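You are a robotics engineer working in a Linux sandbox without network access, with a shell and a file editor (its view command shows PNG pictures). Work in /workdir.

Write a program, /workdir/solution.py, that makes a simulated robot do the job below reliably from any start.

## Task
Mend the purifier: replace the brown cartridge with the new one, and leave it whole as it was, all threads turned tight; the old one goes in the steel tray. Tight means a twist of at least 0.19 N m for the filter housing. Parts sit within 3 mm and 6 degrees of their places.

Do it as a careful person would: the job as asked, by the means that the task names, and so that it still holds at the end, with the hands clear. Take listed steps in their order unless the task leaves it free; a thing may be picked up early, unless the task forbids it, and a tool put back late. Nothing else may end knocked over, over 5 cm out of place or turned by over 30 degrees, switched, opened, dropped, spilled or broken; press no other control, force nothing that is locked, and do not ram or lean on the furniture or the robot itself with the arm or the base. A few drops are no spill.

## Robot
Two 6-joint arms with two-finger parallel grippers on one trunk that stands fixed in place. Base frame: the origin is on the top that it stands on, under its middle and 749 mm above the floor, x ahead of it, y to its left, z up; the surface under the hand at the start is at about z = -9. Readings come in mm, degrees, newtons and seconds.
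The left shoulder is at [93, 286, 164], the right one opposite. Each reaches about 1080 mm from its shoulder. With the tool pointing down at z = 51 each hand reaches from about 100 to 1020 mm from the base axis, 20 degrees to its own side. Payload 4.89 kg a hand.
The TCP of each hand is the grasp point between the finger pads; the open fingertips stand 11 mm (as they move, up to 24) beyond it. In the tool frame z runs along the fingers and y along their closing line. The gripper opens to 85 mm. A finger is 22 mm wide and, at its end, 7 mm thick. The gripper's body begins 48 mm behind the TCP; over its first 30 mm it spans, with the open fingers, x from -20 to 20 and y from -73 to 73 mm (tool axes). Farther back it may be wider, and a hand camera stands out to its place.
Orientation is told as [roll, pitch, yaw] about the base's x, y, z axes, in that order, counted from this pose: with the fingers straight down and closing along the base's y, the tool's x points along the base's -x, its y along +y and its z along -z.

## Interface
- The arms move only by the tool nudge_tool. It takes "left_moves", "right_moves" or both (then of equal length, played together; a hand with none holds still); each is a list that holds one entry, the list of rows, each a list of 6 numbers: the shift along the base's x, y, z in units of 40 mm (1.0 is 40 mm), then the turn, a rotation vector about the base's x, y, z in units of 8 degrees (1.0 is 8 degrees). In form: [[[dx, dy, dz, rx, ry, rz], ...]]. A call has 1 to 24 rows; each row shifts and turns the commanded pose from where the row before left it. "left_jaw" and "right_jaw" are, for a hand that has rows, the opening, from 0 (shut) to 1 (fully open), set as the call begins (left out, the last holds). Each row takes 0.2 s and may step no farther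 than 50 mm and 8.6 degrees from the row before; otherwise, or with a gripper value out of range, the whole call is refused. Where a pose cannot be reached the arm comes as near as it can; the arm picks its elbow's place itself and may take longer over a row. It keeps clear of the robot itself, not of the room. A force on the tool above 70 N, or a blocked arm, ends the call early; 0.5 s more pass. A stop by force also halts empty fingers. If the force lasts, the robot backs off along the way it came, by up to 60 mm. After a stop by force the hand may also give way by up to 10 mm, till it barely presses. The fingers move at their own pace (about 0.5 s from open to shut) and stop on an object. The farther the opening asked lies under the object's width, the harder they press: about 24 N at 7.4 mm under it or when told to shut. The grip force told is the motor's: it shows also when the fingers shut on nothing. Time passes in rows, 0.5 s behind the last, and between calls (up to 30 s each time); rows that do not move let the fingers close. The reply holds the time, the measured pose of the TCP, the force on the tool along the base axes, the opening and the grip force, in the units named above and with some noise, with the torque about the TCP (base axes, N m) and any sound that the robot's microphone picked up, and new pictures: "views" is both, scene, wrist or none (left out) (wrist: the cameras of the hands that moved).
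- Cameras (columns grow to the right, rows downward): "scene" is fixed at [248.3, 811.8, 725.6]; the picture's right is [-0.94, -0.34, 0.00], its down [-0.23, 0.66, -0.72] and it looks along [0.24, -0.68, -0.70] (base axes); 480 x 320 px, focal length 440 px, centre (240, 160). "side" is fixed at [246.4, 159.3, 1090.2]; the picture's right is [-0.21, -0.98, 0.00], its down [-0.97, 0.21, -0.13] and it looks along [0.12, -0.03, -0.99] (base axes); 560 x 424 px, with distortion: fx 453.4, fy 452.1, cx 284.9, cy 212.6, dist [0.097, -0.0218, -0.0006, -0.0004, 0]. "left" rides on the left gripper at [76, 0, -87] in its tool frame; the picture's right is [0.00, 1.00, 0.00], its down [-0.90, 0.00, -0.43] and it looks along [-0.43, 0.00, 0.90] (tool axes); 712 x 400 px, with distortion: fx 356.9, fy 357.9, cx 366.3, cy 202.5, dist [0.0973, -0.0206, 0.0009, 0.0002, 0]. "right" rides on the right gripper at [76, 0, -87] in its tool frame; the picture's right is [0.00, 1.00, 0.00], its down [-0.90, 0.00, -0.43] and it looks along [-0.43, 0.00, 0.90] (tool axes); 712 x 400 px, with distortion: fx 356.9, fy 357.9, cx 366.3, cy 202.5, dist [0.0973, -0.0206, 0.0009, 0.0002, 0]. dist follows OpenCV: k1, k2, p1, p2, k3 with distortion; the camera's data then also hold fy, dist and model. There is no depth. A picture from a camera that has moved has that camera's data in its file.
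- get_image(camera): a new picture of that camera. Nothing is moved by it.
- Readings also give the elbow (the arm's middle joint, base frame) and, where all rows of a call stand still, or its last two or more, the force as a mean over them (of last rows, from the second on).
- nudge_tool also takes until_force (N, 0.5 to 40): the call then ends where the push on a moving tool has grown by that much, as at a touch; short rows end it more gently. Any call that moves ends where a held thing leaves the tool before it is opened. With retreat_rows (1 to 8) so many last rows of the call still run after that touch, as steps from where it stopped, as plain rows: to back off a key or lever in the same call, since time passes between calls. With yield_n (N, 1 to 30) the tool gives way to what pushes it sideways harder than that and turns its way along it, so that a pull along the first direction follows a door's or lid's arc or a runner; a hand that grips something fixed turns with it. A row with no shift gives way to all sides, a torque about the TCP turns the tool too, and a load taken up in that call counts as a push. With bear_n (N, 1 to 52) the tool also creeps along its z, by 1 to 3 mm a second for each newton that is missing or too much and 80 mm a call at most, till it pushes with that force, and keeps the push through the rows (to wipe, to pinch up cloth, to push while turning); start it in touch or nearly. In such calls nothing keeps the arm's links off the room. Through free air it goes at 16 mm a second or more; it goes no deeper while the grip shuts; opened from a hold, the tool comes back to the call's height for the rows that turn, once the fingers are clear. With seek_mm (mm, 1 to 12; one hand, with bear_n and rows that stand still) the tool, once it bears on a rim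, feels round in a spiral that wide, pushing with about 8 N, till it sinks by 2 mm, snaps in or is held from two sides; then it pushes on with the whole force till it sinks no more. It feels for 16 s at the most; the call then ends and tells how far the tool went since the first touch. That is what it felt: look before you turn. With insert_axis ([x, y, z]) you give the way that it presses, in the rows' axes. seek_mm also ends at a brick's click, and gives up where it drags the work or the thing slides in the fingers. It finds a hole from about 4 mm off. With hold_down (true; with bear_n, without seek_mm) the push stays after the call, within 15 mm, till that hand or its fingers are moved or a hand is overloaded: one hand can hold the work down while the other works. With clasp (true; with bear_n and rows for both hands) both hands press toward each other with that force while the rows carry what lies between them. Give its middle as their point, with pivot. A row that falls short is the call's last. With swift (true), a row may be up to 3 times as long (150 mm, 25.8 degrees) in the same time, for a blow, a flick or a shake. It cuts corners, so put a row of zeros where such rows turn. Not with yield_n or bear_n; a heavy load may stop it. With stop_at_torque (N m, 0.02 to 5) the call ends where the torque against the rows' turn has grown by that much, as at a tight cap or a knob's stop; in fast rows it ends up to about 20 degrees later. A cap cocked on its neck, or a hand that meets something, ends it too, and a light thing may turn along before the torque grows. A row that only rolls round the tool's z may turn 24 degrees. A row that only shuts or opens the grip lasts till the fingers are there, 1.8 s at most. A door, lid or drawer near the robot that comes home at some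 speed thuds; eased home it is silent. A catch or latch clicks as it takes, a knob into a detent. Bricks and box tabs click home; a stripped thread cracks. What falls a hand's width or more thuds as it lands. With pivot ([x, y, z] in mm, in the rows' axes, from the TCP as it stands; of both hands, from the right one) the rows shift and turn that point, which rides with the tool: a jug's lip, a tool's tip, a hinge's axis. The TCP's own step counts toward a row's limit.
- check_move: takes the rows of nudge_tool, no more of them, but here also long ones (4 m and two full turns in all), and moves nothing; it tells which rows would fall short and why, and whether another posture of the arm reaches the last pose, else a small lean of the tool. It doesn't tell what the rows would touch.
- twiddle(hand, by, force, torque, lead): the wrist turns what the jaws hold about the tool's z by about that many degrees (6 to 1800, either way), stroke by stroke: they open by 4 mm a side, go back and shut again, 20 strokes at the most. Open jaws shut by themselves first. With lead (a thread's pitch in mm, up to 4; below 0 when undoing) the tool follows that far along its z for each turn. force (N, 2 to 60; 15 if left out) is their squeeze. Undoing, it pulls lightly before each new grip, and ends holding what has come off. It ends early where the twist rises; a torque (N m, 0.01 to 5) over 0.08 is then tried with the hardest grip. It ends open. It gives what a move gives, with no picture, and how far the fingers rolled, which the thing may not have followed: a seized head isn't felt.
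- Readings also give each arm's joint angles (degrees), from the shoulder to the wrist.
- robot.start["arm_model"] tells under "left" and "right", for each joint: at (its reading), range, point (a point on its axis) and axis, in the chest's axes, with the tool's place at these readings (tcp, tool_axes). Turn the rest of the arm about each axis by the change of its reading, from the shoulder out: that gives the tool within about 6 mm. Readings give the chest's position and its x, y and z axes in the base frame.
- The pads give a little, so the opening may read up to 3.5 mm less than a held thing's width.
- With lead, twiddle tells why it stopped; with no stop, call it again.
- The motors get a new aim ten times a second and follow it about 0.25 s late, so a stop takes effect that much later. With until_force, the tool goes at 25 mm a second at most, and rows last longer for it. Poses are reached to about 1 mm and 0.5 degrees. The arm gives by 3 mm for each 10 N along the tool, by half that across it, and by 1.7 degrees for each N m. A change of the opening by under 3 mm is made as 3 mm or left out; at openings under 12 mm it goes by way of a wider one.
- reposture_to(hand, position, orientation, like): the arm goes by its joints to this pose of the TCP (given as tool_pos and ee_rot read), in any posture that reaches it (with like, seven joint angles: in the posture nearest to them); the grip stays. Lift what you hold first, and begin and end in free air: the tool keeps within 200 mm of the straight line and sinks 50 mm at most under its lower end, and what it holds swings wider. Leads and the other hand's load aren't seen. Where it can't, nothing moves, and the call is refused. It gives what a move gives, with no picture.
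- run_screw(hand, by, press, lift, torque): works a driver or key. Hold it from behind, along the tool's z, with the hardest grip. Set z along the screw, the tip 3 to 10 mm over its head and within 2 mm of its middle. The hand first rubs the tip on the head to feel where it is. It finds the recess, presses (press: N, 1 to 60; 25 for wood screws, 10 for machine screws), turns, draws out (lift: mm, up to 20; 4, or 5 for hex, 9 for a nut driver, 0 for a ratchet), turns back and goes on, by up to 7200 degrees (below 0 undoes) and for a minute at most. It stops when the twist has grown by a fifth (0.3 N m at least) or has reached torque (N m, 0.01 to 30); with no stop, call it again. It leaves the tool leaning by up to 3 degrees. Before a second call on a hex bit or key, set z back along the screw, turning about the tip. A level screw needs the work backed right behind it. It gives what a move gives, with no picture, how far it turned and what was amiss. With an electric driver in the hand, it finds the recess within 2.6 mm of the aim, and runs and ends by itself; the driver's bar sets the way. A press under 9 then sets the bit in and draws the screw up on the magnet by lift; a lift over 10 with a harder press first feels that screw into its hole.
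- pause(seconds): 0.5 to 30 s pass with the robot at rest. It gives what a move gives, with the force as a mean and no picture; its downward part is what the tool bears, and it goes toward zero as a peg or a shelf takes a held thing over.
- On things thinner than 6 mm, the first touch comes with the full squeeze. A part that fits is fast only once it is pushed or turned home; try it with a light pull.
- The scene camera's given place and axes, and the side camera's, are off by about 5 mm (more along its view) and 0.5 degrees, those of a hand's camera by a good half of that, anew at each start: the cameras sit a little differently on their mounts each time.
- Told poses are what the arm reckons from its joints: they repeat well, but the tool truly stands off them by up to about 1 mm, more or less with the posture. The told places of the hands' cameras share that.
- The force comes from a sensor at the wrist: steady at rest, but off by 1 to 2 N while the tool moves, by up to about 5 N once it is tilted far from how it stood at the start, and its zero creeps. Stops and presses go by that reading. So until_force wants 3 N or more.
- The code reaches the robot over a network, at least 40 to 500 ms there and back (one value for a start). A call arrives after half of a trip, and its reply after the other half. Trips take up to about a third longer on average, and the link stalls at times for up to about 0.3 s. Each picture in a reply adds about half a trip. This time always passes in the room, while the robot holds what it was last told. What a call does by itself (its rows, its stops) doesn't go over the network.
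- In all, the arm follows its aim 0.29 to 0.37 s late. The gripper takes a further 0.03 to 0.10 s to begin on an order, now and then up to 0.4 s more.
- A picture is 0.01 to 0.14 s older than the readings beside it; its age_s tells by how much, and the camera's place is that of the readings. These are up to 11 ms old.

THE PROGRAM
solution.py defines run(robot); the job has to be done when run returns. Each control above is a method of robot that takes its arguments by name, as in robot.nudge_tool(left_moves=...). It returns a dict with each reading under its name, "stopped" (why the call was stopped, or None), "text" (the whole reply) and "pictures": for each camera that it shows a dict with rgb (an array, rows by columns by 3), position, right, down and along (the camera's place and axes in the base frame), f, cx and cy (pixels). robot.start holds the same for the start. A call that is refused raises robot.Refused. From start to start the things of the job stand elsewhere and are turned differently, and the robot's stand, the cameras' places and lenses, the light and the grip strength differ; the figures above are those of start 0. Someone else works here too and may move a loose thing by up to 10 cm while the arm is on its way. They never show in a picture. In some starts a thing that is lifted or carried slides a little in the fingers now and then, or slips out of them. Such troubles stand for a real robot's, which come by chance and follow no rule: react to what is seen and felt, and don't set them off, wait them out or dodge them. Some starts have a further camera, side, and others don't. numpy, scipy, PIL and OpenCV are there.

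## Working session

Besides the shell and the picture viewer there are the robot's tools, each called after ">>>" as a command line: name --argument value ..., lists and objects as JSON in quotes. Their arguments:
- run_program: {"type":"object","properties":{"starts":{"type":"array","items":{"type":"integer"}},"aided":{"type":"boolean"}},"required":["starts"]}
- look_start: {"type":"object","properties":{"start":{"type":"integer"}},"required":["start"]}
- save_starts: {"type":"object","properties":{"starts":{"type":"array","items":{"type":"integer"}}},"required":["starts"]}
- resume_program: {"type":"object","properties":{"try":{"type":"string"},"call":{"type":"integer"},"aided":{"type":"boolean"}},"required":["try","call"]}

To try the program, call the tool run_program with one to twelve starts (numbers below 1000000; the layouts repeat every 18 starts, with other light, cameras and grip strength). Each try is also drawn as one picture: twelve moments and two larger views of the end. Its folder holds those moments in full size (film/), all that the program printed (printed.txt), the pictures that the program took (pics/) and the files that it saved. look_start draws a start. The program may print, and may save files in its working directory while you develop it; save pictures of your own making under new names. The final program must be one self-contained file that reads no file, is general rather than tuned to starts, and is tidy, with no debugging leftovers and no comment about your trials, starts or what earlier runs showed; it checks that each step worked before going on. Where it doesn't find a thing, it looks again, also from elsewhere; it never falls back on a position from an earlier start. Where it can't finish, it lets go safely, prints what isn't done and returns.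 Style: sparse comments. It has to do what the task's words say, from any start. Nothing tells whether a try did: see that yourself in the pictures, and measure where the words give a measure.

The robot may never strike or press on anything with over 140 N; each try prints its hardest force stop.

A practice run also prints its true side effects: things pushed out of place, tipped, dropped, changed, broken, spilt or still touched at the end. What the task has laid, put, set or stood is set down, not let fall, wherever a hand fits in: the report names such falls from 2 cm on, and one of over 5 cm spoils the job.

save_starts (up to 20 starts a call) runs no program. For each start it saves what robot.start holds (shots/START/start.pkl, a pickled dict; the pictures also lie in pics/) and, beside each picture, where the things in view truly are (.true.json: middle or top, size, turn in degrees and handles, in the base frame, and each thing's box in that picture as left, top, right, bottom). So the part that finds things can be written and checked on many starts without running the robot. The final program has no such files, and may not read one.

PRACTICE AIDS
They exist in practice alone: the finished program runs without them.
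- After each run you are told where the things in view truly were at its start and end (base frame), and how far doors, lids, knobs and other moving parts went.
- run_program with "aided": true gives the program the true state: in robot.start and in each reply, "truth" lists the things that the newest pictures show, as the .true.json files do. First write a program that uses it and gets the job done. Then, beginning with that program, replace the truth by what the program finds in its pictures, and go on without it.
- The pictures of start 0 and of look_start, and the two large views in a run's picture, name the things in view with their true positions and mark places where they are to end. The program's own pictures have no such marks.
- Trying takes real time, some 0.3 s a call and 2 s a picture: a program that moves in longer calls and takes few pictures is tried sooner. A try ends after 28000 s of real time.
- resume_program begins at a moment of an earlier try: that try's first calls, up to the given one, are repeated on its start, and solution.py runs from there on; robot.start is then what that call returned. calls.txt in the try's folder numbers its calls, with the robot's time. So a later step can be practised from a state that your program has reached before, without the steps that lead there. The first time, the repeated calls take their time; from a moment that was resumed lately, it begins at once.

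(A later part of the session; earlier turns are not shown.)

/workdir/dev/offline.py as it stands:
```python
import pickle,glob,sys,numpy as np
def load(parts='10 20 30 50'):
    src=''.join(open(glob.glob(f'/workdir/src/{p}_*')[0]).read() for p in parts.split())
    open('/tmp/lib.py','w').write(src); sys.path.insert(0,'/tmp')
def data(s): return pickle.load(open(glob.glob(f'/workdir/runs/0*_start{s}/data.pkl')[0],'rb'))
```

```bash
cd /workdir && cat src/70_job.py
```

```text
# ---------------------------------------------------------------- handling the pieces

SPARE = 18.0
LEAD, TIGHT = 2.5, 0.30
FEELING = np.r_[np.zeros((1, 3)), 1.1 * circle(6), 2.2 * circle(10)]


def turns(name):
    return range(0, 360, 180 if name == "bar" else 30)


class Worker:
    def __init__(self, robot):
        self.rig = Rig(robot)
        self.eyes, self.things = Eyes(self.rig), self.rig.things
        self.reserved = np.zeros((0, 4))

    def room(self, hand, name, load=None):
        ignore = [*filter(self.rig.seated, PIECES)] if self.rig.seated(name) else self.rig.nested(name)
        return Room(hand, PIECES[name].width + SPARE, ignore, load)

    def clear(self, hand):
        if length(hand.aim.p - hand.rest.p) > 5:
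            hand.go(hand.rest, OPEN)

    def grasp(self, hand, name, grip, watch=None):
        watched = self.things[watch or name]
        relative = watched.pose.inverse() * grip
        hand.go(grip.back(HOVER), PIECES[name].width + SPARE)
        self.eyes.confirm(hand, watched.name, 12)
        hand.move((watched.pose * relative).back(HOVER))
        hand.engaged = True
        if hand.touch(watched.pose * relative, 5, force=6):
            hand.failed.append(hand.aim)
            self.eyes.lose(watched.name, "cannot be reached: the fingers met something")
        self.eyes.confirm(hand, watched.name, 4)
        hand.move(watched.pose * relative)
        self.close(hand, name)

    def close(self, hand, name):
        hand.jaw(PIECES[name].width - 14)
        self.check_grip(hand, name)

    def check_grip(self, hand, name):
        if abs(hand.opening - PIECES[name].width) > 4:
            hand.load = {}
            self.eyes.lose(name, "is not in the fingers")

    def release(self, hand):
        hand.load = {}
        hand.jaw(hand.opening + SPARE)
        hand.move(hand.aim.back(HOVER), 20)
        hand.engaged = False

    def lift(self, hand, name):
        height = PIECES[name].entry + 20 if self.rig.seated(name) else 25
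        hand.load = {thing.name: hand.pose.inverse() * thing.pose for thing in self.rig.group(name)[0]}
        low = hand.aim
        if hand.touch(low + height * UP, 5, force=10):
            self.check_grip(hand, name)
            hand.touch(low, 5, force=10)
            hand.load = {}
            raise Trouble(f"the {name} does not come free")
        hand.engaged = False
        self.check_grip(hand, name)

    def fetch(self, name, hands):
        """Takes a piece by its top and lifts it; gives the hand that has it."""
        if hand := self.rig.holder(name):
            self.clear(hand.other)
            return hand
        if self.things[name].pose.tilt() > 20:
            self.stand_up(name)
        pose = self.things[name].pose
        grips = [tool(pose(PIECES[name].grip * UP), heading(pose.R[:, 0]) + yaw) for yaw in turns(name)]
        for hand in hands:
            for _, grip in self.room(hand, name).ranked(grips)[:1]:
                self.clear(hand.other)
                self.grasp(hand, name, grip)
                if name == "housing" and self.rig.seated(name):
                    self.unscrew(hand)
                self.lift(hand, name)
                return hand
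        self.eyes.lose(name, "leaves no room for a hand")

    def spots(self, name):
        """Free places on the table from which the left hand can take a piece again, the handiest first."""
        left, grid, nested = self.rig.left, self.eyes.bare, self.rig.nested(name)
        obstacles = Obstacles([thing for thing in self.things.values() if thing.name not in nested])
        gaps = np.min([obstacles.gaps(np.c_[grid + z * UP, np.zeros(len(grid))]) for z in (10, 120)], axis=0)
        for spheres in (self.reserved, POLE):
            away = length(grid[:, None] + 100 * UP - spheres[:, :3]) - spheres[:, 3]
            gaps = np.minimum(gaps, away.min(axis=1, initial=1e3))
        for hand in self.rig.hands:
            gaps = np.minimum(gaps, length((grid - hand.arm.root * hand.arm.mirror)[:, :2]) - 200)
        chosen = []
        for i in np.argsort(0.15 * length(grid - self.things["purifier"].pose.p) - np.minimum(gaps, 80)):
            if gaps[i] > 55 and all(length(grid[i] - spot) > 45 for spot in chosen):
                chosen.append(grid[i])
                grips = [tool(grid[i] + PIECES[name].grip * UP, yaw) for yaw in (0, 90, 180, 270)]
                if self.room(left, name).ranked(grips):
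                    yield grid[i]

    def parking(self, hand, name, offset, origin):
        room = self.room(hand, name, {name: offset})
        for spot in islice(self.spots(name), 25):
            goals = [level(spot, yaw) * offset.inverse() for yaw in range(0, 360, 30)]
            for merit, goal in room.ranked(goals)[:3]:
                if merit > 8 and room.route(origin, goal + 50 * UP):
                    return goal * offset
        return None

    def set_down(self, hand, name, place, ground=None):
        """Stands a held piece at a place on the table, or in the thing named as its ground."""
        hand.go(place * hand.load[name].inverse() + (70 if ground else 50) * UP)
        self.check_grip(hand, name)
        view = self.eyes.held(hand, name)
        if ground:
            self.eyes.confirm(hand, ground, 8, view)
        goal = place * hand.load[name].inverse()
        hand.move(goal + (hand.aim.p - goal.p) * UP)
        if hand.touch(goal + 8 * UP, 5) or not hand.touch(goal + -12 * UP, 1):
            self.check_grip(hand, name)
            self.reserved = np.r_[self.reserved, [np.r_[place(100 * UP), 0]]]
            raise Trouble(f"the {name} did not meet the ground where it should")
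        self.check_grip(hand, name)
        self.release(hand)
        put(self.rig.group(name)[0], place)
        self.eyes.confirm(hand, name, 12)

    def park(self, hand, name):
        place = self.parking(hand, name, hand.load[name], hand.aim)
        if place is None:
            raise Trouble(f"there is no free place for the {name}")
        self.set_down(hand, name, place)

    def stand_up(self, name):
        """Takes a lying piece with the hand leaning towards its top, and sets it on its foot."""
        thing = self.things[name]
        height = {"housing": CAP_HEIGHT, "cage": CAGE_HEIGHT}.get(name, CARTRIDGE_HEIGHT)
        poses = [thing.pose]
        if name in ("old", "new"):
            poses.append(thing.pose * Pose(height * UP, turn([180, 0, 0])))
        rooms, options = {hand: self.room(hand, name) for hand in self.rig.hands}, []
        for pose, lean, side, swing in product(poses, (45, 30, 15), (0, 1), (0, -15, 15)):
            point, axis = pose(0.65 * height * UP), pose.R[:, 2]
            grip = tool(point, heading(axis) + 180 * side, lean * (1 - 2 * side))
            grip = Pose(point, turn(axis * swing) @ grip.R).back(finger_reach(PIECES[name].width) - 9)
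            options += [(min(merit, 25) + lean / 10 - abs(swing) + 10 * (hand is self.rig.left), hand, grip, pose)
                        for hand in rooms for merit, _ in rooms[hand].ranked([grip])]
        for _, hand, grip, pose in sorted(options, key=first, reverse=True):
            if rooms[hand].route(hand.aim, grip.back(HOVER)):
                place = self.parking(hand, name, grip.inverse() * pose, grip + 25 * UP)
                if place:
                    thing.pose = pose
                    self.clear(hand.other)
                    self.grasp(hand, name, grip)
                    self.lift(hand, name)
                    return self.set_down(hand, name, place)
        self.eyes.lose(name, "lies where no hand can stand it up")

    def insert(self, name):
        """Brings a piece down on its seat and keeps hold of it."""
        hand, piece = self.fetch(name, self.rig.hands), PIECES[name]
        room = Room(hand, piece.width + SPARE, PIECES)
        goals = [self.rig.seat(name) * level((0, 0, 0), yaw) * hand.load[name].inverse() for yaw in turns(name)]
        options = room.ranked(goals[:1] * (name in ("bar", "cage"))) or room.ranked(goals)
        if not options:
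            self.park(hand, name)
            raise Trouble(f"there is no room to put the {name} in with this grip")
        twist = self.rig.seat(name).inverse() * options[0][1] * hand.load[name]
        hand.go(options[0][1] + (piece.entry + 25) * UP)
        for shift in FEELING:
            self.check_grip(hand, name)
            self.eyes.confirm(hand, "purifier", 4, self.eyes.held(hand, name))
            goal = self.rig.seat(name) * twist * hand.load[name].inverse() + shift
            hand.move(goal + (hand.aim.p - goal.p) * UP)
            met = hand.touch(goal + -6 * UP, 2)
            self.check_grip(hand, name)
            height = hand.pose.p[2] - goal.p[2]
            if met and height < piece.slack:
                put(self.rig.group(name)[0], self.rig.seat(name) * twist + (name == "housing") * height * UP)
                hand.load, hand.engaged = {}, True
                return hand
            hand.move(hand.aim + 5 * UP)
        hand.move(goal + (piece.entry + 25) * UP, 10)
        self.park(hand, name)
        raise Trouble(f"the {name} does not go onto its seat")

    def swing(self, hand, way):
        """How far the upright tool can roll, anticlockwise for a way of 1."""
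        room, angle = Room(hand, PIECES["housing"].width + 12, PIECES), 0
        while (way * hand.joints[5] + angle < 155
               and room.gap(hand.aim * level((0, 0, 0), -way * (angle + 10))) > 1):
            angle += 10
        return way * angle

    def regrip(self, hand, way):
        """Takes a fresh, upright hold of the housing, with the wrist wound back."""
        hand.jaw(PIECES["housing"].width + 12)
        hand.aim = hand.pose
        hand.move(tool(self.things["housing"].pose(PIECES["housing"].grip * UP), heading(-hand.aim.R[:, 0])))
        hand.roll(self.swing(hand, -way))
        self.close(hand, "housing")

    def stroke(self, hand, way, step, torque):
        """Turns the housing along its thread; gives the angle, and whether the torque ended it."""
        angle, before = self.swing(hand, way), hand.joints[5]
        free = hand.roll(angle, step, LEAD * angle / 360, stop_at_torque=torque)
        angle = hand.joints[5] - before
        self.things["housing"].pose += LEAD * angle / 360 * UP
        return abs(angle), not free

    def unscrew(self, hand):
        for _ in range(8):
            self.regrip(hand, 1)
            self.stroke(hand, 1, 23, 1.2)
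            low = hand.aim
            caught = hand.touch(low + 5 * UP, 0.6)
            hand.move(low, 2)
            if not caught:
                return
        raise Trouble("the housing does not come off its thread")

    def tighten(self, hand):
        turned = 0.0
        for _ in range(8):
            self.regrip(hand, -1)
            angle, stopped = self.stroke(hand, -1, 10, 0.12)
            turned += angle
            while stopped and hand.joints[5] > -170:
                hand.roll(-3)
                twist = hand.twist()
                if twist > TIGHT and hand.twist() > TIGHT:
                    if turned < 540:
                        raise Trouble("the housing binds before it is down")
                    return
                stopped = twist > 0.08
        raise Trouble("the housing does not get tight")


# ---------------------------------------------------------------- the job

class Job(Worker):
    def side_hold(self):
        """One hand and its pose to hold the cage from the side, and the other's to draw the stopper."""
        cage, options = self.things["cage"].pose, []
        holds = [tool(cage(55 * UP), yaw, -55).back(4) for yaw in range(0, 360, 10)]
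        knob = cage((CAGE_HEIGHT + PIECES["stopper"].grip) * UP)
        for hand in self.rig.hands:
            for merit, hold in self.room(hand, "cage").ranked(holds):
                other = hand.body(hold, PIECES["cage"].width)
                room = Room(hand.other, PIECES["stopper"].width + SPARE, PIECES, other=other)
                pulls = [tool(knob, heading(hold.R[:, 2]) + yaw) for yaw in (180, 150, 210)]
                options += [(merit, hand, hold, pull) for pull in pulls
                            if min(room.gap(pull), room.gap(pull.back(HOVER))) > 6]
        if not options:
            raise Trouble("there is no room to hold the cage")
        return max(options, key=first)[1:]

    def prepare(self):
        hand, hold, _ = self.side_hold()
        self.reserved = np.vstack([hand.body(hold.back(distance), OPEN) for distance in (0, HOVER)])

    def take_off(self, name):
        if self.rig.seated(name) or self.rig.holder(name):
            self.park(self.fetch(name, self.rig.hands), name)

    def draw_stopper(self):
        holder, hold, pull = self.side_hold()
        puller = holder.other
        self.clear(puller)
        self.grasp(holder, "cage", hold)
        self.grasp(puller, "stopper", pull, watch="cage")
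        low = puller.aim
        if not puller.move(low + 22 * UP, 2) or puller.opening < PIECES["stopper"].width - 4:
            raise Trouble("the stopper did not come out")
        puller.touch(low + 7.5 * UP, 1, force=3)
        self.things["stopper"].pose = self.things["cage"].pose + (CAGE_HEIGHT + 4.8) * UP
        self.release(puller)
        self.clear(puller)
        self.release(holder)
        self.reserved = np.zeros((0, 4))

    def tray_places(self, hand, offset):
        room, found = Room(hand, PIECES["old"].width + SPARE, ["old", "tray"]), []
        for x, y in product((0, -32, 32), (0, -22, 22)):
            spot = self.things["tray"].pose((x, y, TRAY_FLOOR))
            goals = [level(spot, yaw) * offset.inverse() for yaw in turns("old")]
            found += [(merit - np.hypot(x, y) / 6, goal * offset) for merit, goal in room.ranked(goals)]
        return [place for merit, place in sorted(found, key=first, reverse=True) if merit > 4]

    def discard(self):
        if np.all(np.abs(self.things["tray"].pose.inverse()(self.things["old"].centre)) < (62, 52, 50)):
            if not self.rig.holder("old"):
                return
        upright = tool(PIECES["old"].grip * UP).inverse()
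        hand = self.fetch("old", [hand for hand in self.rig.hands if self.tray_places(hand, upright)])
        for place in self.tray_places(hand, hand.load["old"])[:1]:
            return self.set_down(hand, "old", place, "tray")
        self.park(hand, "old")
        raise Trouble(f"the {hand.name} hand has no room at the tray")

    def put_on(self, name):
        if not self.rig.seated(name):
            hand = self.insert(name)
            self.release(hand)
            self.eyes.confirm(hand, name, 3)

    def press_stopper(self):
        top = self.things["cage"].pose((CAGE_HEIGHT + 13 + finger_reach(0)) * UP)
        for hand in self.rig.hands:
            for _, home in Room(hand, 0, PIECES).ranked([tool(top, yaw) for yaw in turns("stopper")])[:1]:
                self.clear(hand.other)
                hand.go(home + 30 * UP, 0)
                hand.move(home + 11 * UP)
                hand.touch(home + -8 * UP, 0.6)
                for force in (25, 33, 40):
                    hand.touch(home + -20 * UP, 1, force=force)
                    height = hand.pose.p[2] - home.p[2]
                    if height < 2:
                        break
                hand.move(home + 50 * UP)
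                if abs(height) > 2.5:
                    raise Trouble("the stopper does not go home")
                self.things["stopper"].pose = self.rig.seat("stopper")
                return
        raise Trouble("no hand has room at the stopper")

    def close_housing(self):
        hand = self.insert("housing")
        self.tighten(hand)
        self.things["housing"].pose = self.rig.seat("housing")
        self.release(hand)
        self.eyes.confirm(hand, "housing", 3)

    def withdraw(self):
        for hand in self.rig.hands:
            self.clear(hand)

    def steps(self):
        return [("find the things", self.prepare),
                ("take the locking bar off", self.take_off, "bar"),
                ("unscrew the housing", self.take_off, "housing"),
                ("draw the stopper", self.draw_stopper),
                ("take the cage off", self.take_off, "cage"),
                ("put the brown cartridge in the tray", self.discard),
                ("put the new cartridge in", self.put_on, "new"),
                ("put the cage back", self.put_on, "cage"),
                ("press the stopper home", self.press_stopper),
                ("screw the housing tight", self.close_housing),
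                ("put the locking bar back", self.put_on, "bar"),
                ("take the hands away", self.withdraw)]

    def back_off(self):
        """Lets go of whatever is not being carried, the upper hand first."""
        for hand in sorted(self.rig.hands, key=lambda hand: -hand.aim.p[2]):
            if hand.engaged and not hand.load:
                self.release(hand)
                self.clear(hand)
            for name in list(hand.load)[:1]:
                with suppress(Trouble):
                    self.check_grip(hand, name)

    def attempt(self, what, step, *arguments):
        for _ in range(5):
            try:
                self.back_off()
                if self.eyes.lost:
                    self.eyes.survey()
                step(*arguments)
                return True
            except (Trouble, self.rig.robot.Refused) as trouble:
                print(f"Trying to {what}: {trouble}")
        return False

    def give_up(self):
        with suppress(Trouble, self.rig.robot.Refused):
            self.back_off()
            for hand in self.rig.hands:
                for name in list(hand.load)[:1]:
                    self.park(hand, name)
            self.withdraw()


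def run(robot):
    job = Job(robot)
    steps = job.steps()
    while steps and job.attempt(*steps[0]):
        del steps[0]
    if steps:
        job.give_up()
        print("Not done: " + ", ".join(map(first, steps)))
    else:
        print("The cartridge is replaced and the purifier is closed.")
```

```bash
cd /workdir && cat src/40_vision.py src/60_eyes.py
```

```text
# ---------------------------------------------------------------- pictures

BINS, TILE = 8, 96
TIPS = Pose((0, 27, 120))  # the middle between the open fingertips, in a hand camera's frame


def ramp(value, zero, one):
    return np.clip((value - zero) / (one - zero), 0, 1)


def sample(image, pixels):
    return cv2.remap(image, pixels.astype(np.float32), None, cv2.INTER_LINEAR, borderMode=cv2.BORDER_REPLICATE)


def passes(points, eye, spheres):
    """Which sight lines pass through which spheres."""
    sight, centres = points - eye, spheres[:, :3] - eye
    reach = length(sight)[:, None]
    along = sight @ centres.T / reach
    nearest = np.clip(along, 0, reach)
    return length(centres) ** 2 - 2 * along * nearest + nearest ** 2 < spheres[:, 3] ** 2


class View:
    def __init__(self, picture, mount, robot):
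        axes = Rotation.from_matrix(np.c_[picture["right"], picture["down"], picture["along"]])
        self.told = Pose(picture["position"], axes.as_matrix())
        self.remount(mount)
        self.focal = np.array([picture["f"], picture.get("fy", picture["f"])])
        self.middle = np.array([picture["cx"], picture["cy"]])
        self.lens = picture.get("dist", np.zeros(5))
        self.robot = robot[length(robot[:, :3] - self.camera.p) > robot[:, 3] + 15]
        self.rgb = cv2.GaussianBlur(np.asarray(picture["rgb"], np.float32), (0, 0), 0.8)
        self.size = np.array(self.rgb.shape[1::-1])

        tones = self.rgb @ np.array([[1 / 3, 1, -0.6], [1 / 3, 0, 1.2], [1 / 3, -1, -0.6]], np.float32)
        dx, dy = (cv2.Scharr(tones, -1, *order, scale=1 / 32) for order in ((1, 0), (0, 1)))
        self.tensor = np.dstack([(dx * dx).sum(2), (dx * dy).sum(2), (dy * dy).sum(2)])
        grain = np.sqrt(np.percentile(self.tensor[::3, ::3, 0] + self.tensor[::3, ::3, 2], 30))
        self.floor = np.float32(0.7 * grain) + 0.01 * cv2.blur(tones[..., 0], (9, 9))

    def remount(self, mount):
        self.mount, self.camera = mount, self.told * mount
        self.inverse = self.camera.inverse()

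    def project(self, points):
        local = self.inverse(points)
        x, y = np.clip(local[..., :2] / np.maximum(local[..., 2:], 1e-3), -1.4, 1.4).T
        k1, k2, p1, p2, k3 = self.lens
        r2 = x * x + y * y
        radial = 1 + r2 * (k1 + r2 * (k2 + r2 * k3)) + 2 * (p1 * y + p2 * x)
        return np.array([x * radial + p2 * r2, y * radial + p1 * r2]).T * self.focal + self.middle

    def at(self, image, points):
        u, v = np.clip(np.rint(self.project(points)), 0, self.size - 1).astype(int).T
        return image[v, u]

    def swept(self, points, shifts):
        """The flat pixel index of each point at each level shift."""
        pixels = self.project(points)
        slopes = np.dstack([self.project(points + axis) - pixels for axis in np.eye(3)[:2]])
        u, v = (np.clip(slopes[:, i] @ shifts.T + pixels[:, i:i + 1] + 0.5, 0, self.size[i] - 1).astype(int)
                for i in (0, 1))
        return v * self.size[0] + u

    def inside(self, pixels):
        return np.all((pixels > 3) & (pixels < self.size - 4), axis=-1)

    def shows(self, points, things):
        eye = self.camera.p
        shown = self.inside(self.project(points))
        shown[shown] = ~passes(points[shown], eye, self.robot).any(axis=1)
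        for thing in things:
            near = shown & passes(points, eye, np.r_[thing.centre, thing.radius][None])[:, 0]
            if near.any():
                shown[near] = ~thing.hides(points[near], eye)
        return shown

    def outline(self, group, others, stride=1):
        """The edge points of a group that should show, their pixels and their normals there."""
        marks = np.vstack([thing.marks(self.camera.p) for thing in group])[::stride]
        marks = marks[self.shows(marks[:, :3], group + others)]
        pixels = self.project(marks[:, :3])
        along = self.project(marks[:, :3] + 0.1 * marks[:, 3:]) - pixels
        return marks[:, :3], pixels, along[:, ::-1] * [1, -1] / (length(along)[:, None] + 1e-9)

    @staticmethod
    def across(tensor, c, s):
        """How much more the picture changes in the direction (c, s) than square to it."""
        xx, xy, yy = np.moveaxis(tensor, -1, 0)
        power = np.abs(xx * c * c + 2 * xy * c * s + yy * s * s)
        return np.sqrt(power) - 0.8 * np.sqrt(np.abs(xx + yy - power))

    def edges(self, pixels, normals, reach):
        """How far along each normal the nearest clear edge lies, and how clear it is."""
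        steps, rows = np.arange(-reach - 1.0, reach + 2), np.arange(len(pixels))
        tensor = sample(self.tensor, pixels[:, None] + steps[:, None] * normals[:, None])
        contrast = self.across(tensor, normals[:, :1], normals[:, 1:]) / sample(self.floor, pixels[:, None])
        before, here, after = contrast[:, :-2], contrast[:, 1:-1], contrast[:, 2:]
        peaks = np.maximum(here, 0) * (here > before) * (here >= after)
        best = rows, np.argmax(peaks / (peaks + 4) * np.exp(-0.7 * (steps[1:-1] / reach) ** 2), axis=1)
        bend = np.maximum(2 * here - before - after, 1e-6)[best]
        offset = steps[1:-1][best[1]] + np.clip((after - before)[best] / (2 * bend), -0.5, 0.5)
        return offset, ramp(peaks[best], 0.7, 2.0)

    @cached_property
    def edge_maps(self):
        tensor = self.tensor / self.floor[..., None] ** 2
        angles = np.arange(BINS, dtype=np.float32) * np.float32(np.pi / BINS)
        maps = (ramp(self.across(tensor, np.cos(a), np.sin(a)), 1.0, 3.5) for a in angles)
        return np.array([cv2.blur(cv2.dilate((255 * m).astype(np.uint8), None), (3, 3)) for m in maps])

    @cached_property
    def colours(self):
        r, g, b = np.moveaxis(np.log(cv2.blur(self.rgb, (3, 3)) + 6), 2, 0)
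        warmth = r - b
        wood = np.percentile(warmth[::4, ::4], 70)
        return {"blue": ramp(warmth, 0.05, -0.15),
                "green": ramp(g - np.maximum(r, b), 0.03, 0.15),
                "orange": ramp(warmth, 0.3, 0.6) * ramp(r - g, 0.1, 0.25),
                "brown": ramp(warmth, 0.2, 0.45) * ramp(r - g, 0.0, 0.1),
                "white": ramp(warmth, max(wood, 0.25), max(wood, 0.25) - 0.16) * ramp(warmth, -0.25, -0.1)}


def agreement(views, group, others):
    """From 0 to 1, how well the views bear out the edges and colours of a group where it stands."""
    hits, tints = [np.zeros(24)], [np.full(1, 0.5)]
    for view in views:
        points, pixels, normals = view.outline(group, others)
        if len(points):
            offset, clear = view.edges(pixels, normals, 3)
            tolerance = 1.1 + 0.6 * view.focal[0] / length(points - view.camera.p)
            hits.append(clear * (np.abs(offset) < tolerance))
        tints += [view.at(view.colours[colour], skin) for colour, skin in patches(view, group, others)]
    return np.concatenate(hits).mean() * ramp(np.concatenate(tints).mean(), -0.2, 0.6)


def patches(view, group, others):
    for thing in group:
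        for part in thing.parts:
            if part.colour:
                skin = thing.pose(part.skin)
                yield part.colour, skin[view.shows(skin, group + others)]


def fit(views, group, others, spread, frame=None, askew=0.0):
    """Moves a group as one till its edges lie on those in the views, and tells how well they agree.

    The spread is how far it is likely to be off, along and about the axes of the frame. A camera
    that may sit askew by so many degrees is set right as well.
    """
    frame = frame or Pose(group[0].centre)
    prior, total = np.diag(1 / (np.square([*spread, askew, askew, askew]) + 1e-8)), np.zeros(9)
    for reach in (8, 5, 3, 2, 2):
        rows = [np.zeros((0, 11))]
        for view in views:
            points, pixels, normals = view.outline(group, others)
            if len(points):
                moves = [*frame.R.T] + [np.cross(np.radians(axis), points - pivot.p)
                                        for pivot in (frame, view.camera * TIPS) for axis in pivot.R.T]
                slopes = [((view.project(points + 0.1 * m) - pixels) * normals).sum(axis=1) * 10 for m in moves]
                rows.append(np.transpose([*slopes, *view.edges(pixels, normals, reach)]))
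        rows = np.vstack(rows)
        slopes, offset, clear, step = rows[:, :9], rows[:, 9], rows[:, 10], np.zeros(9)
        for scale in (1.0, 0.6, 0.4, 0.3):
            weighted = slopes.T * clear / (1 + ((offset - slopes @ step) / (scale * (reach + 1))) ** 2) ** 2 / 4
            step = np.linalg.solve(weighted @ slopes + prior, weighted @ offset - prior @ total)
        total += step
        put(group, frame * Pose(step[:3], turn(step[3:6])) * frame.inverse() * group[0].pose)
        for view in views:
            view.remount(view.mount * TIPS * Pose(R=turn(-step[6:])) * TIPS.inverse())
    return agreement(views, group, others)


def slide(views, group, others, reach, step):
    """The level shift at which a group matches best, and a rough score for it."""
    ticks = np.arange(-(reach // step), reach // step + 1) * step
    shifts = np.array(list(product(ticks, ticks)), np.float32)
    edges, tints = [np.zeros((30, len(shifts)), np.uint8)], [np.full((1, len(shifts)), 128, np.uint8)]
    for view in views:
        points, _, normals = view.outline(group, others, 2)
        if len(points) > 5:
            bins = np.rint(heading(normals.T) * BINS / 180).astype(int) % BINS
            edges.append(view.edge_maps.take(view.swept(points, shifts) + bins[:, None] * view.size.prod()))
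            for colour, skin in patches(view, group, others):
                tints.append(255 * view.colours[colour].take(view.swept(skin[::3], shifts)))
    scores = np.vstack(edges).mean(axis=0) * (50 + np.vstack(tints).mean(axis=0))
    return scores.max(), np.r_[shifts[scores.argmax()], 0]


def best_fit(views, group, others, poses, spread, frame=None):
    results = [(0.0, group[0].pose)]
    for pose in poses:
        put(group, pose)
        results.append((fit(views, group, others, spread, frame), group[0].pose))
    score, pose = max(results, key=first)
    put(group, pose)
    return score


def postures(name):
    """The ways in which a thing can rest, each with the turns to try it at."""
    def tipped(height, angle, turns):
        return Pose(height * UP, turn([angle, 0, 0])), range(0, turns, 9)

    return {"purifier": [(Pose(), range(0, 360, 4))],
            "leaflet": [(Pose(R=turn([60, 0, 0])), range(-135, -44, 2))],
            "stand": [(Pose(), range(0, 90, 9))],
            "tray": [(Pose(), range(0, 180, 6))],
            "bar": [(Pose(), range(0, 180, 6)), tipped(17, 109, 360)],
            "housing": [(Pose(), [0]), tipped(28, 90, 360)],
            "cage": [(Pose(), [0]), tipped(23, 90, 360)],
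            "old": [(Pose(), [0]), tipped(19, 90, 180)],
            "new": [(Pose(), [0]), tipped(19, 90, 180)]}[name]


def candidates(views, group, others, ground):
    """The most likely poses of a group at rest on any of these ground points."""
    lead, obstacles, found = group[0], Obstacles([thing for thing in others if thing.name != "tray"]), []
    before, part = lead.pose, [part for part in lead.parts if part.colour][-1]
    core = (0.7 * lead.beads + 0.3 * np.r_[lead.middle, 0]) * [1, 1, 1, 0]
    for posture, yaws in postures(lead.name):
        posture += posture(part.centre) * [-1, -1, 0]
        probes = ground + posture(part.centre)
        votes = sum(v.shows(probes, others) * (v.at(v.colours[part.colour], probes) - 0.35) for v in views)
        tiles = np.c_[TILE * np.rint(ground[:, :2] / TILE), ground[:, 2]]
        for tile, yaw in product(np.unique(tiles[votes > 0], axis=0), yaws):
            put(group, level(tile, yaw) * posture)
            score, shift = slide(views, group, others, TILE / 2, 4)
            if obstacles.gaps(placed(lead.pose + shift, core)).min() > 0:
                found.append((score, lead.pose + shift))
    put(group, before)
    return [pose for _, pose in sorted(found, key=first, reverse=True)[:20]]


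def table_top(views, things, height):
    """Grid points on the table, and those of them round which only bare wood shows."""
    xs, ys = range(60, 760, 10), range(-560, 760, 10)
    grid, wood = np.array(list(product(xs, ys, [height]))), np.zeros((len(xs), len(ys)), np.uint8)
    for view in views:
        shown = cv2.erode(np.uint8(view.shows(grid, things)).reshape(wood.shape), None)
        r, g, b = np.log(view.at(cv2.blur(view.rgb, (5, 5)), grid) + 6).T
        tones = np.c_[r - g, r - b, g]
        off = tones - np.median(tones[shown.ravel() > 0], axis=0)
        steep = np.sqrt(view.at(cv2.dilate(view.tensor[..., ::2].sum(axis=2), np.ones((7, 7))), grid)) / np.exp(g)
        odd = (off[:, 0] > 0.3) | (r - b < 0) | (np.abs(off[:, 2]) > 0.9) | (steep > 0.16)
        wood |= shown & ~cv2.dilate(shown & odd.reshape(wood.shape), np.ones((5, 5)))
    margin = 10 * cv2.distanceTransform(np.pad(wood, 1), cv2.DIST_L2, 5)[1:-1, 1:-1]
    top = cv2.fillConvexPoly(0 * wood, cv2.convexHull(cv2.findNonZero(np.uint8(margin > 25))), 1)
    return grid[cv2.dilate(top, np.ones((5, 5))).ravel() > 0], grid[margin.ravel() > 25]


# ---------------------------------------------------------------- looking

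LEVEL = (5, 5, 0.3, 0, 0, 4)
FREE = (5, 5, 6, 0, 0, 4)
GRIPPED = (2, 0.5, 2, 0.3, 3, 0.3)
FOUND, CONFIRMED = 0.5, 0.4


class Eyes:
    def __init__(self, rig):
        self.rig, self.things = rig, rig.things
        self.mounts = {hand: Pose() for hand in rig.hands}
        self.lost = ["purifier", "leaflet", "stand", "tray", "new"]
        self.shifts = cycle([(0, 0, 0), (70, -50, 0), (-30, 60, 20)])
        self.calibrated, self.bare = False, np.zeros((0, 3))

    def look(self, hand):
        hand.follow([hand.aim], views="wrist")
        hand.aim = hand.pose
        robot = np.r_[hand.body(), hand.other.body()]
        return View(self.rig.reply["pictures"][hand.name], self.mounts[hand], robot)

    def tour(self, stops):
        """Each hand's views, with its poses, from those of the stops that it can get to."""
        seen = {hand: {} for hand in self.rig.hands}
        for hand, pose in stops:
            with suppress(Trouble):
                hand.go(pose, None if hand.load else OPEN)
                view = self.look(hand)
                seen[hand][view] = hand.pose
        return seen

    def mount_by_fingers(self, hand, seen):
        """The open fingers in its pictures tell where on the hand a camera sits."""
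        camera, fingers = None, Thing("fingers", Pose())
        views = [copy(view) for view in seen]
        for view, pose in zip(views, seen.values()):
            camera = view.told = pose.inverse() * view.told
            view.remount(Pose())
        seeds = []
        for depth in range(-15, 16, 3) if views else ():
            fingers.pose = Pose(camera.p * depth / length(camera.p))
            seeds.append(fingers.pose + slide(views, [fingers], [], 8, 0.5)[1])
        if best_fit(views, [fingers], [], seeds, (4, 4, 4, 0, 0, 0.2), camera) < FOUND:
            raise Trouble(f"the {hand.name} camera does not show its fingers")
        self.mounts[hand] = camera.inverse() * fingers.pose.inverse() * camera
        for view in seen:
            view.remount(self.mounts[hand])

    def calibrate(self, seen):
        """Close views round the purifier give the table's height and the tilt of the cameras."""
        left, right = self.rig.hands
        above = self.rig.seat("bar")(90 * UP)
        ranked = [Room(left, OPEN).ranked([tool(above, yaw + d) for d in (0, 30, 60)]) for yaw in (-150, -30, 90)]
        stops = sorted((options[0][1] for options in ranked if options), key=lambda pose: left.arm.joints(pose)[5])
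        close = list(self.tour([(left, pose) for pose in stops])[left])
        group, others = self.rig.group("purifier")
        fit(close + list(seen[left]), group, others, FREE, askew=0.4)
        if fit(close, group, others, FREE) < FOUND:
            raise Trouble("the purifier does not show from close by")
        fit(list(seen[right]), group, others, np.zeros(6), askew=0.2)
        self.mounts = {hand: list(seen[hand])[0].mount for hand in seen}
        self.rig.table, self.calibrated = group[0].pose.p[2], True
        for name in ("cage", "stopper", "old"):
            self.things[name] = Thing(name, self.rig.seat(name))

    def ground(self, views):
        """Points on all that something can rest on."""
        known = {name: thing for name, thing in self.things.items() if name not in self.lost}
        ground, self.bare = table_top(views, list(known.values()), self.rig.table)
        for name, height in (("purifier", 30), ("stand", 12), ("tray", TRAY_FLOOR)):
            if name in known:
                part = known[name].parts[0]
                inside = np.abs(known[name].pose.inverse()(ground) - part.centre) < part.half
                ground[inside[:, 0] & inside[:, 1], 2] += height
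        return ground

    def search(self, views, name):
        group, others = self.rig.group(name)
        others = [thing for thing in others if thing.name not in self.lost]
        before = group[0].pose
        poses = candidates(views, group, others, self.ground(views)) + [before]
        if name in PIECES and length((before.p - self.rig.seat(name).p)[:2]) < 20:
            poses.append(self.rig.seat(name))
        if best_fit(views, group, others, poses, LEVEL if self.calibrated else FREE) < FOUND:
            put(group, before)
            raise Trouble(f"the {name} is nowhere to be seen")

    def survey(self):
        """Looks over the table, each time from other places, and finds what is lost."""
        left, right = self.rig.hands
        shift = next(self.shifts)
        stops = [(left, 540, 400), (left, 350, 420), (right, 370, -110), (right, 350, -310), (left, 350, 130)]
        seen = self.tour([(hand, tool((x, y, 400), 0, 20) + shift) for hand, x, y in stops])
        views = [*seen[left], *seen[right]]
        if not self.calibrated:
            for hand in seen:
                self.mount_by_fingers(hand, seen[hand])
            away = Pose(-1e4 * UP)
            self.things.update({name: Thing(name, away) for name in self.lost})
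            self.things.update({name: Thing(name, self.rig.seat(name)) for name in ("bar", "housing")})
            self.search(views, "purifier")
            self.rig.table = self.things["purifier"].pose.p[2]
            self.search(views, "leaflet")
            self.calibrate(seen)
            del self.lost[:2]
        while self.lost:
            self.search(views, self.lost[0])
            del self.lost[0]
        self.ground(views)

    def lose(self, name, why):
        if name not in self.lost:
            self.lost.append(name)
        raise Trouble(f"the {name} {why}")

    def confirm(self, hand, name, reach, view=None):
        """Checks by a picture that a thing is within reach of where it should be, and corrects its pose."""
        views, (group, others) = [view or self.look(hand)], self.rig.group(name)
        before = group[0].pose
        poses = [before, before + slide(views, group, others, reach, reach / 12)[1]]
        if best_fit(views, group, others, poses, LEVEL) < CONFIRMED:
            put(group, before)
            hand.failed.append(hand.aim)
            self.lose(name, "is not where it was")

    def held(self, hand, name):
        """Measures how a piece sits in the fingers, and gives the view."""
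        view, (group, others) = self.look(hand), self.rig.group(name)
        slid = [hand.pose * Pose((x, 0, z), turn([0, angle, 0])) * hand.load[name]
                for x, z, angle in product((-4, 0, 4), (-4, 0, 4, 8, 12), range(-15, 16, 5))]
        score, pose = fit([view], group, others, GRIPPED, hand.pose), group[0].pose
        if score > 0.8 or best_fit([view], group, others, slid, GRIPPED, hand.pose) < max(score + 0.08, CONFIRMED):
            put(group, pose)
        hand.load = {thing.name: hand.pose.inverse() * thing.pose for thing in group}
        return view
```

```bash
cd /workdir && cat dev/spy.py dev/t_fake.py; ls runs | tail; ls runs/017_start43 | head -80; cat runs/017_start43/printed.txt
```

```text
# ---- development only
import sys, time, pickle, traceback
np.set_printoptions(precision=1, suppress=True, linewidth=200)
NAMES = dict(purifier='purifier base', bar='locking bar', housing='filter housing', cage='guard cage', stopper='bore stopper', old='brown cartridge', new='new cartridge', stand='peg stand', tray='steel tray')
MID = dict(bar=16, housing=66.5, cage=40.5, stopper=1, old=41.5, new=41.5, stand=13, tray=20)
class S: log = None; rig = None; score = []; n = 0; rec = []
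def log(*a): print('%6.1f' % S.rig.reply['clock'], *a, file=S.log, flush=True)
def err(name):
    if name not in NAMES: return ''
    mid = S.rig.things[name].pose((75, 0, 93) if name == 'purifier' else (0, 0, MID[name]))
    c = [np.array(t['centre']) for t in S.rig.reply.get('truth', []) if t['name'] == NAMES[name]]
    return 'err %s' % min((mid - p for p in c), key=length) if c else ''
def spy(cls, fn, after):
    old = getattr(cls, fn)
    def new(self, *a, **k):
        before = {n: t.pose for n, t in S.rig.things.items()}; r = 'FAIL'; t = time.process_time()
        try:
            r = old(self, *a, **k); return r
        finally: after(self, a, r, before, time.process_time() - t)
    setattr(cls, fn, new)
_best = best_fit
def best_fit(*a):
    r = _best(*a); S.score.append(r); return r
_look = Eyes.look
def look(self, hand):
    S.view = v = _look(self, hand); S.n += 1; v.n = S.n
    p = dict(self.rig.reply['pictures'][hand.name]); p['rgb'] = cv2.imencode('.png', np.asarray(p['rgb']))[1]
    pickle.dump(dict(pic=p, hand=hand.name, robot=v.robot, pose=vars(hand.pose), mount=vars(v.mount), things={n: vars(t.pose) for n, t in self.things.items()}, lost=list(self.lost), table=self.rig.table, truth=self.rig.reply.get('truth')), open('v%03d.pkl' % S.n, 'wb'))
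    return v
Eyes.look = look
def moved(name, before): return S.rig.things[name].pose.p - before[name].p
spy(Eyes, 'confirm', lambda s, a, r, b, t: log(' confirm v%d' % S.n, a[0].name[0], a[1], '%.2f' % S.score[-1], moved(a[1], b), err(a[1]), r or ''))
spy(Eyes, 'held', lambda s, a, r, b, t: log(' held v%d' % S.n, a[1], '%.2f' % agreement([S.view], *S.rig.group(a[1])), a[0].load[a[1]].p, np.degrees(a[0].load[a[1]].R[:2, 2]), 'open %.1f' % a[0].opening, err(a[1]), '%.1fs' % t))
spy(Eyes, 'search', lambda s, a, r, b, t: log(' search', a[1], '%.2f' % S.score[-1], s.things[a[1]].pose.p, 'tilt %.0f' % s.things[a[1]].pose.tilt(), err(a[1]), r or '', '%.0fs' % t))
spy(Eyes, 'mount_by_fingers', lambda s, a, r, b, t: log(' mount', a[0].name, '%.2f' % S.score[-1], s.mounts[a[0]].p, len(a[1])))
spy(Eyes, 'calibrate', lambda s, a, r, b, t: log(' calibrate', moved('purifier', b), s.things['purifier'].pose.p, err('bar'), r or ''))
spy(Hand, 'touch', lambda s, a, r, b, t: r and log('  touch', sys._getframe(2).f_code.co_name, s.pose.p - a[0].p, s.read('wrist_force'), r))
spy(Hand, 'twist', lambda s, a, r, b, t: log('  twist %.2f' % r, s.read('wrist_force'), '%.1f' % s.joints[5]))
spy(Worker, 'stroke', lambda s, a, r, b, t: log('  stroke', r and np.round(r), a[0].pose.p, a[0].read('wrist_force'), a[0].read('wrist_torque')[2]))
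spy(Worker, 'close', lambda s, a, r, b, t: log('  close', a[1], '%.1f' % a[0].opening, a[0].read('gripper_force'), a[0].read('wrist_force'), r or ''))
def heard(s, a, r, b, t):
    for l in S.rig.reply['text'].split('\n'):
        if any(w in l for w in ('thud', 'click', 'crack', 'sound', 'left the', 'out of reach', 'blocked', 'above 70')): log('  TEXT', l[:200])
spy(Hand, 'follow', heard)
_attempt = Job.attempt
def attempt(self, what, *a):
    S.rig = self.rig; log('STEP', what); return _attempt(self, what, *a)
Job.attempt = attempt
_print = print
def print(*a, **k):
    _print(*a, **k)
    if 'file' not in k: log('PRINT', *a)
_run = run
def run(robot):
    S.log = open('log.txt', 'w')
    try: _run(robot)
    except Exception: log(traceback.format_exc()); raise
import sys,glob,time,io,contextlib,os
from offline import *
n='lib%d'%os.getpid(); open(f'/tmp/{n}.py','w').write(''.join(open(f).read() for f in sorted(glob.glob('/workdir/src/*.py')))); sys.path.insert(0,'/tmp')
exec(f'from {n} import *')
import vis
class Fake:
    class Refused(Exception): pass
    def __init__(s,st):
        d,s.th,s.vs=vis.scene(st); s.start=dict(d['start']); s.r=dict(s.start); s.arms={h:Arm(h,s.start) for h in('left','right')}; s.turned=0
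    def pause(s,seconds): return dict(s.r,left_wrist_torque=[0,0,.4],right_wrist_torque=[0,0,.4])
    def nudge_tool(s,**k):
        r=dict(s.r); r['stopped']=None; r['text']=''
        for h in s.arms:
            if h+'_moves' not in k: continue
            P=Pose(r[h+'_tool_pos'],Rotation.from_euler('xyz',r[h+'_ee_rot'],degrees=True).as_matrix()@DOWN)
            q0=np.delete(r[h+'_joint angles'],2)
            for row in k[h+'_moves'][0]:
                assert length(row[:3])<=1.25
                P=Pose(P.p+np.array(row[:3])*40,turn(np.array(row[3:])*8)@P.R); r['clock']+=.2
                q=s.arms[h].joints(P); assert q is not None and np.abs(q-q0).max()<40,(q,q0); q0=q
                if k.get('stop_at_torque',1)<.5:
                    s.turned-=row[5]*8
                    if s.turned>1050: r['stopped']='t'; break
            r[h+'_tool_pos']=P.p; r[h+'_ee_rot']=Rotation.from_matrix(P.R@DOWN).as_euler('xyz',degrees=True); r[h+'_joint angles']=np.insert(q,2,0)
            if h+'_jaw' in k: r[h+'_opening']=k[h+'_jaw']*85
        r['clock']+=.8; s.r=r; return r
def touch(self,goal,step,force=4):
    f=sys._getframe(1).f_code.co_name
    if f=='set_down' and step<2: self.move(goal+12*UP); return True
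    if f=='insert': self.move(goal+6*UP); return True
    if f=='press_stopper' and force>5: self.move(goal+20*UP); return True
    self.move(goal); return False
Hand.touch=touch
def survey(s):
    rig=s.rig; f=rig.robot; rig.left.go(tool((350,420,400),0,20)); rig.right.go(tool((350,-310,400),0,20)); rig.left.go(tool((350,130,400),0,20))
    for k,t in f.th.items(): s.things[k]=Thing(k,Pose(t.pose.p,t.pose.R))
    for k in ('cage','stopper'): s.things[k]=Thing(k,rig.seat(k))
    rig.table=s.things['purifier'].pose.p[2]; assert len(s.lost)==5,s.lost; s.lost=[]; s.ground(f.vs[:4])
Eyes.survey=survey; Eyes.confirm=lambda *a:None; Eyes.held=lambda *a:None
Worker.close=lambda s,h,n: h.jaw(PIECES[n].width)
old=Worker.set_down
def sd(s,h,n,p,*a): print('PARK',h.name[0],n,p.p[:2].round().astype(int)); old(s,h,n,p,*a)
Worker.set_down=sd
for st in map(int,sys.argv[1:]) if sys.argv[1:] else range(18,36):
    t=time.time(); f=Fake(st); o=io.StringIO()
    try:
        with contextlib.redirect_stdout(o): run(f)
    finally: print(st-18,round(f.r['clock']),round(time.time()-t,1),o.getvalue().replace('PARK','').replace('\n',' ').replace('The cartridge is replaced and the purifier is closed.','ok'),flush=True)
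012_start1
013_start0
014_start0
015_start0
016_start0
016_start1
017_start36
017_start37
017_start43
017_start44
calls.txt
film
film.png
log.txt
pics
printed.txt
solution.py
v001.pkl
v002.pkl
v003.pkl
v004.pkl
v005.pkl
v006.pkl
v007.pkl
v008.pkl
v009.pkl
v010.pkl
v011.pkl
v012.pkl
v013.pkl
v014.pkl
v015.pkl
v016.pkl
v017.pkl
v018.pkl
v019.pkl
v020.pkl
v021.pkl
v022.pkl
v023.pkl
v024.pkl
v025.pkl
v026.pkl
v027.pkl
v028.pkl
v029.pkl
v030.pkl
v031.pkl
v032.pkl
v033.pkl
v034.pkl
Trying to put the new cartridge in: the new lies where no hand can stand it up
Trying to put the new cartridge in: the right arm fell short
Trying to put the new cartridge in: the right arm fell short
Trying to put the new cartridge in: the right arm fell short
Trying to put the new cartridge in: the right arm fell short
Not done: put the new cartridge in, put the cage back, press the stopper home, screw the housing tight, put the locking bar back, take the hands away
```

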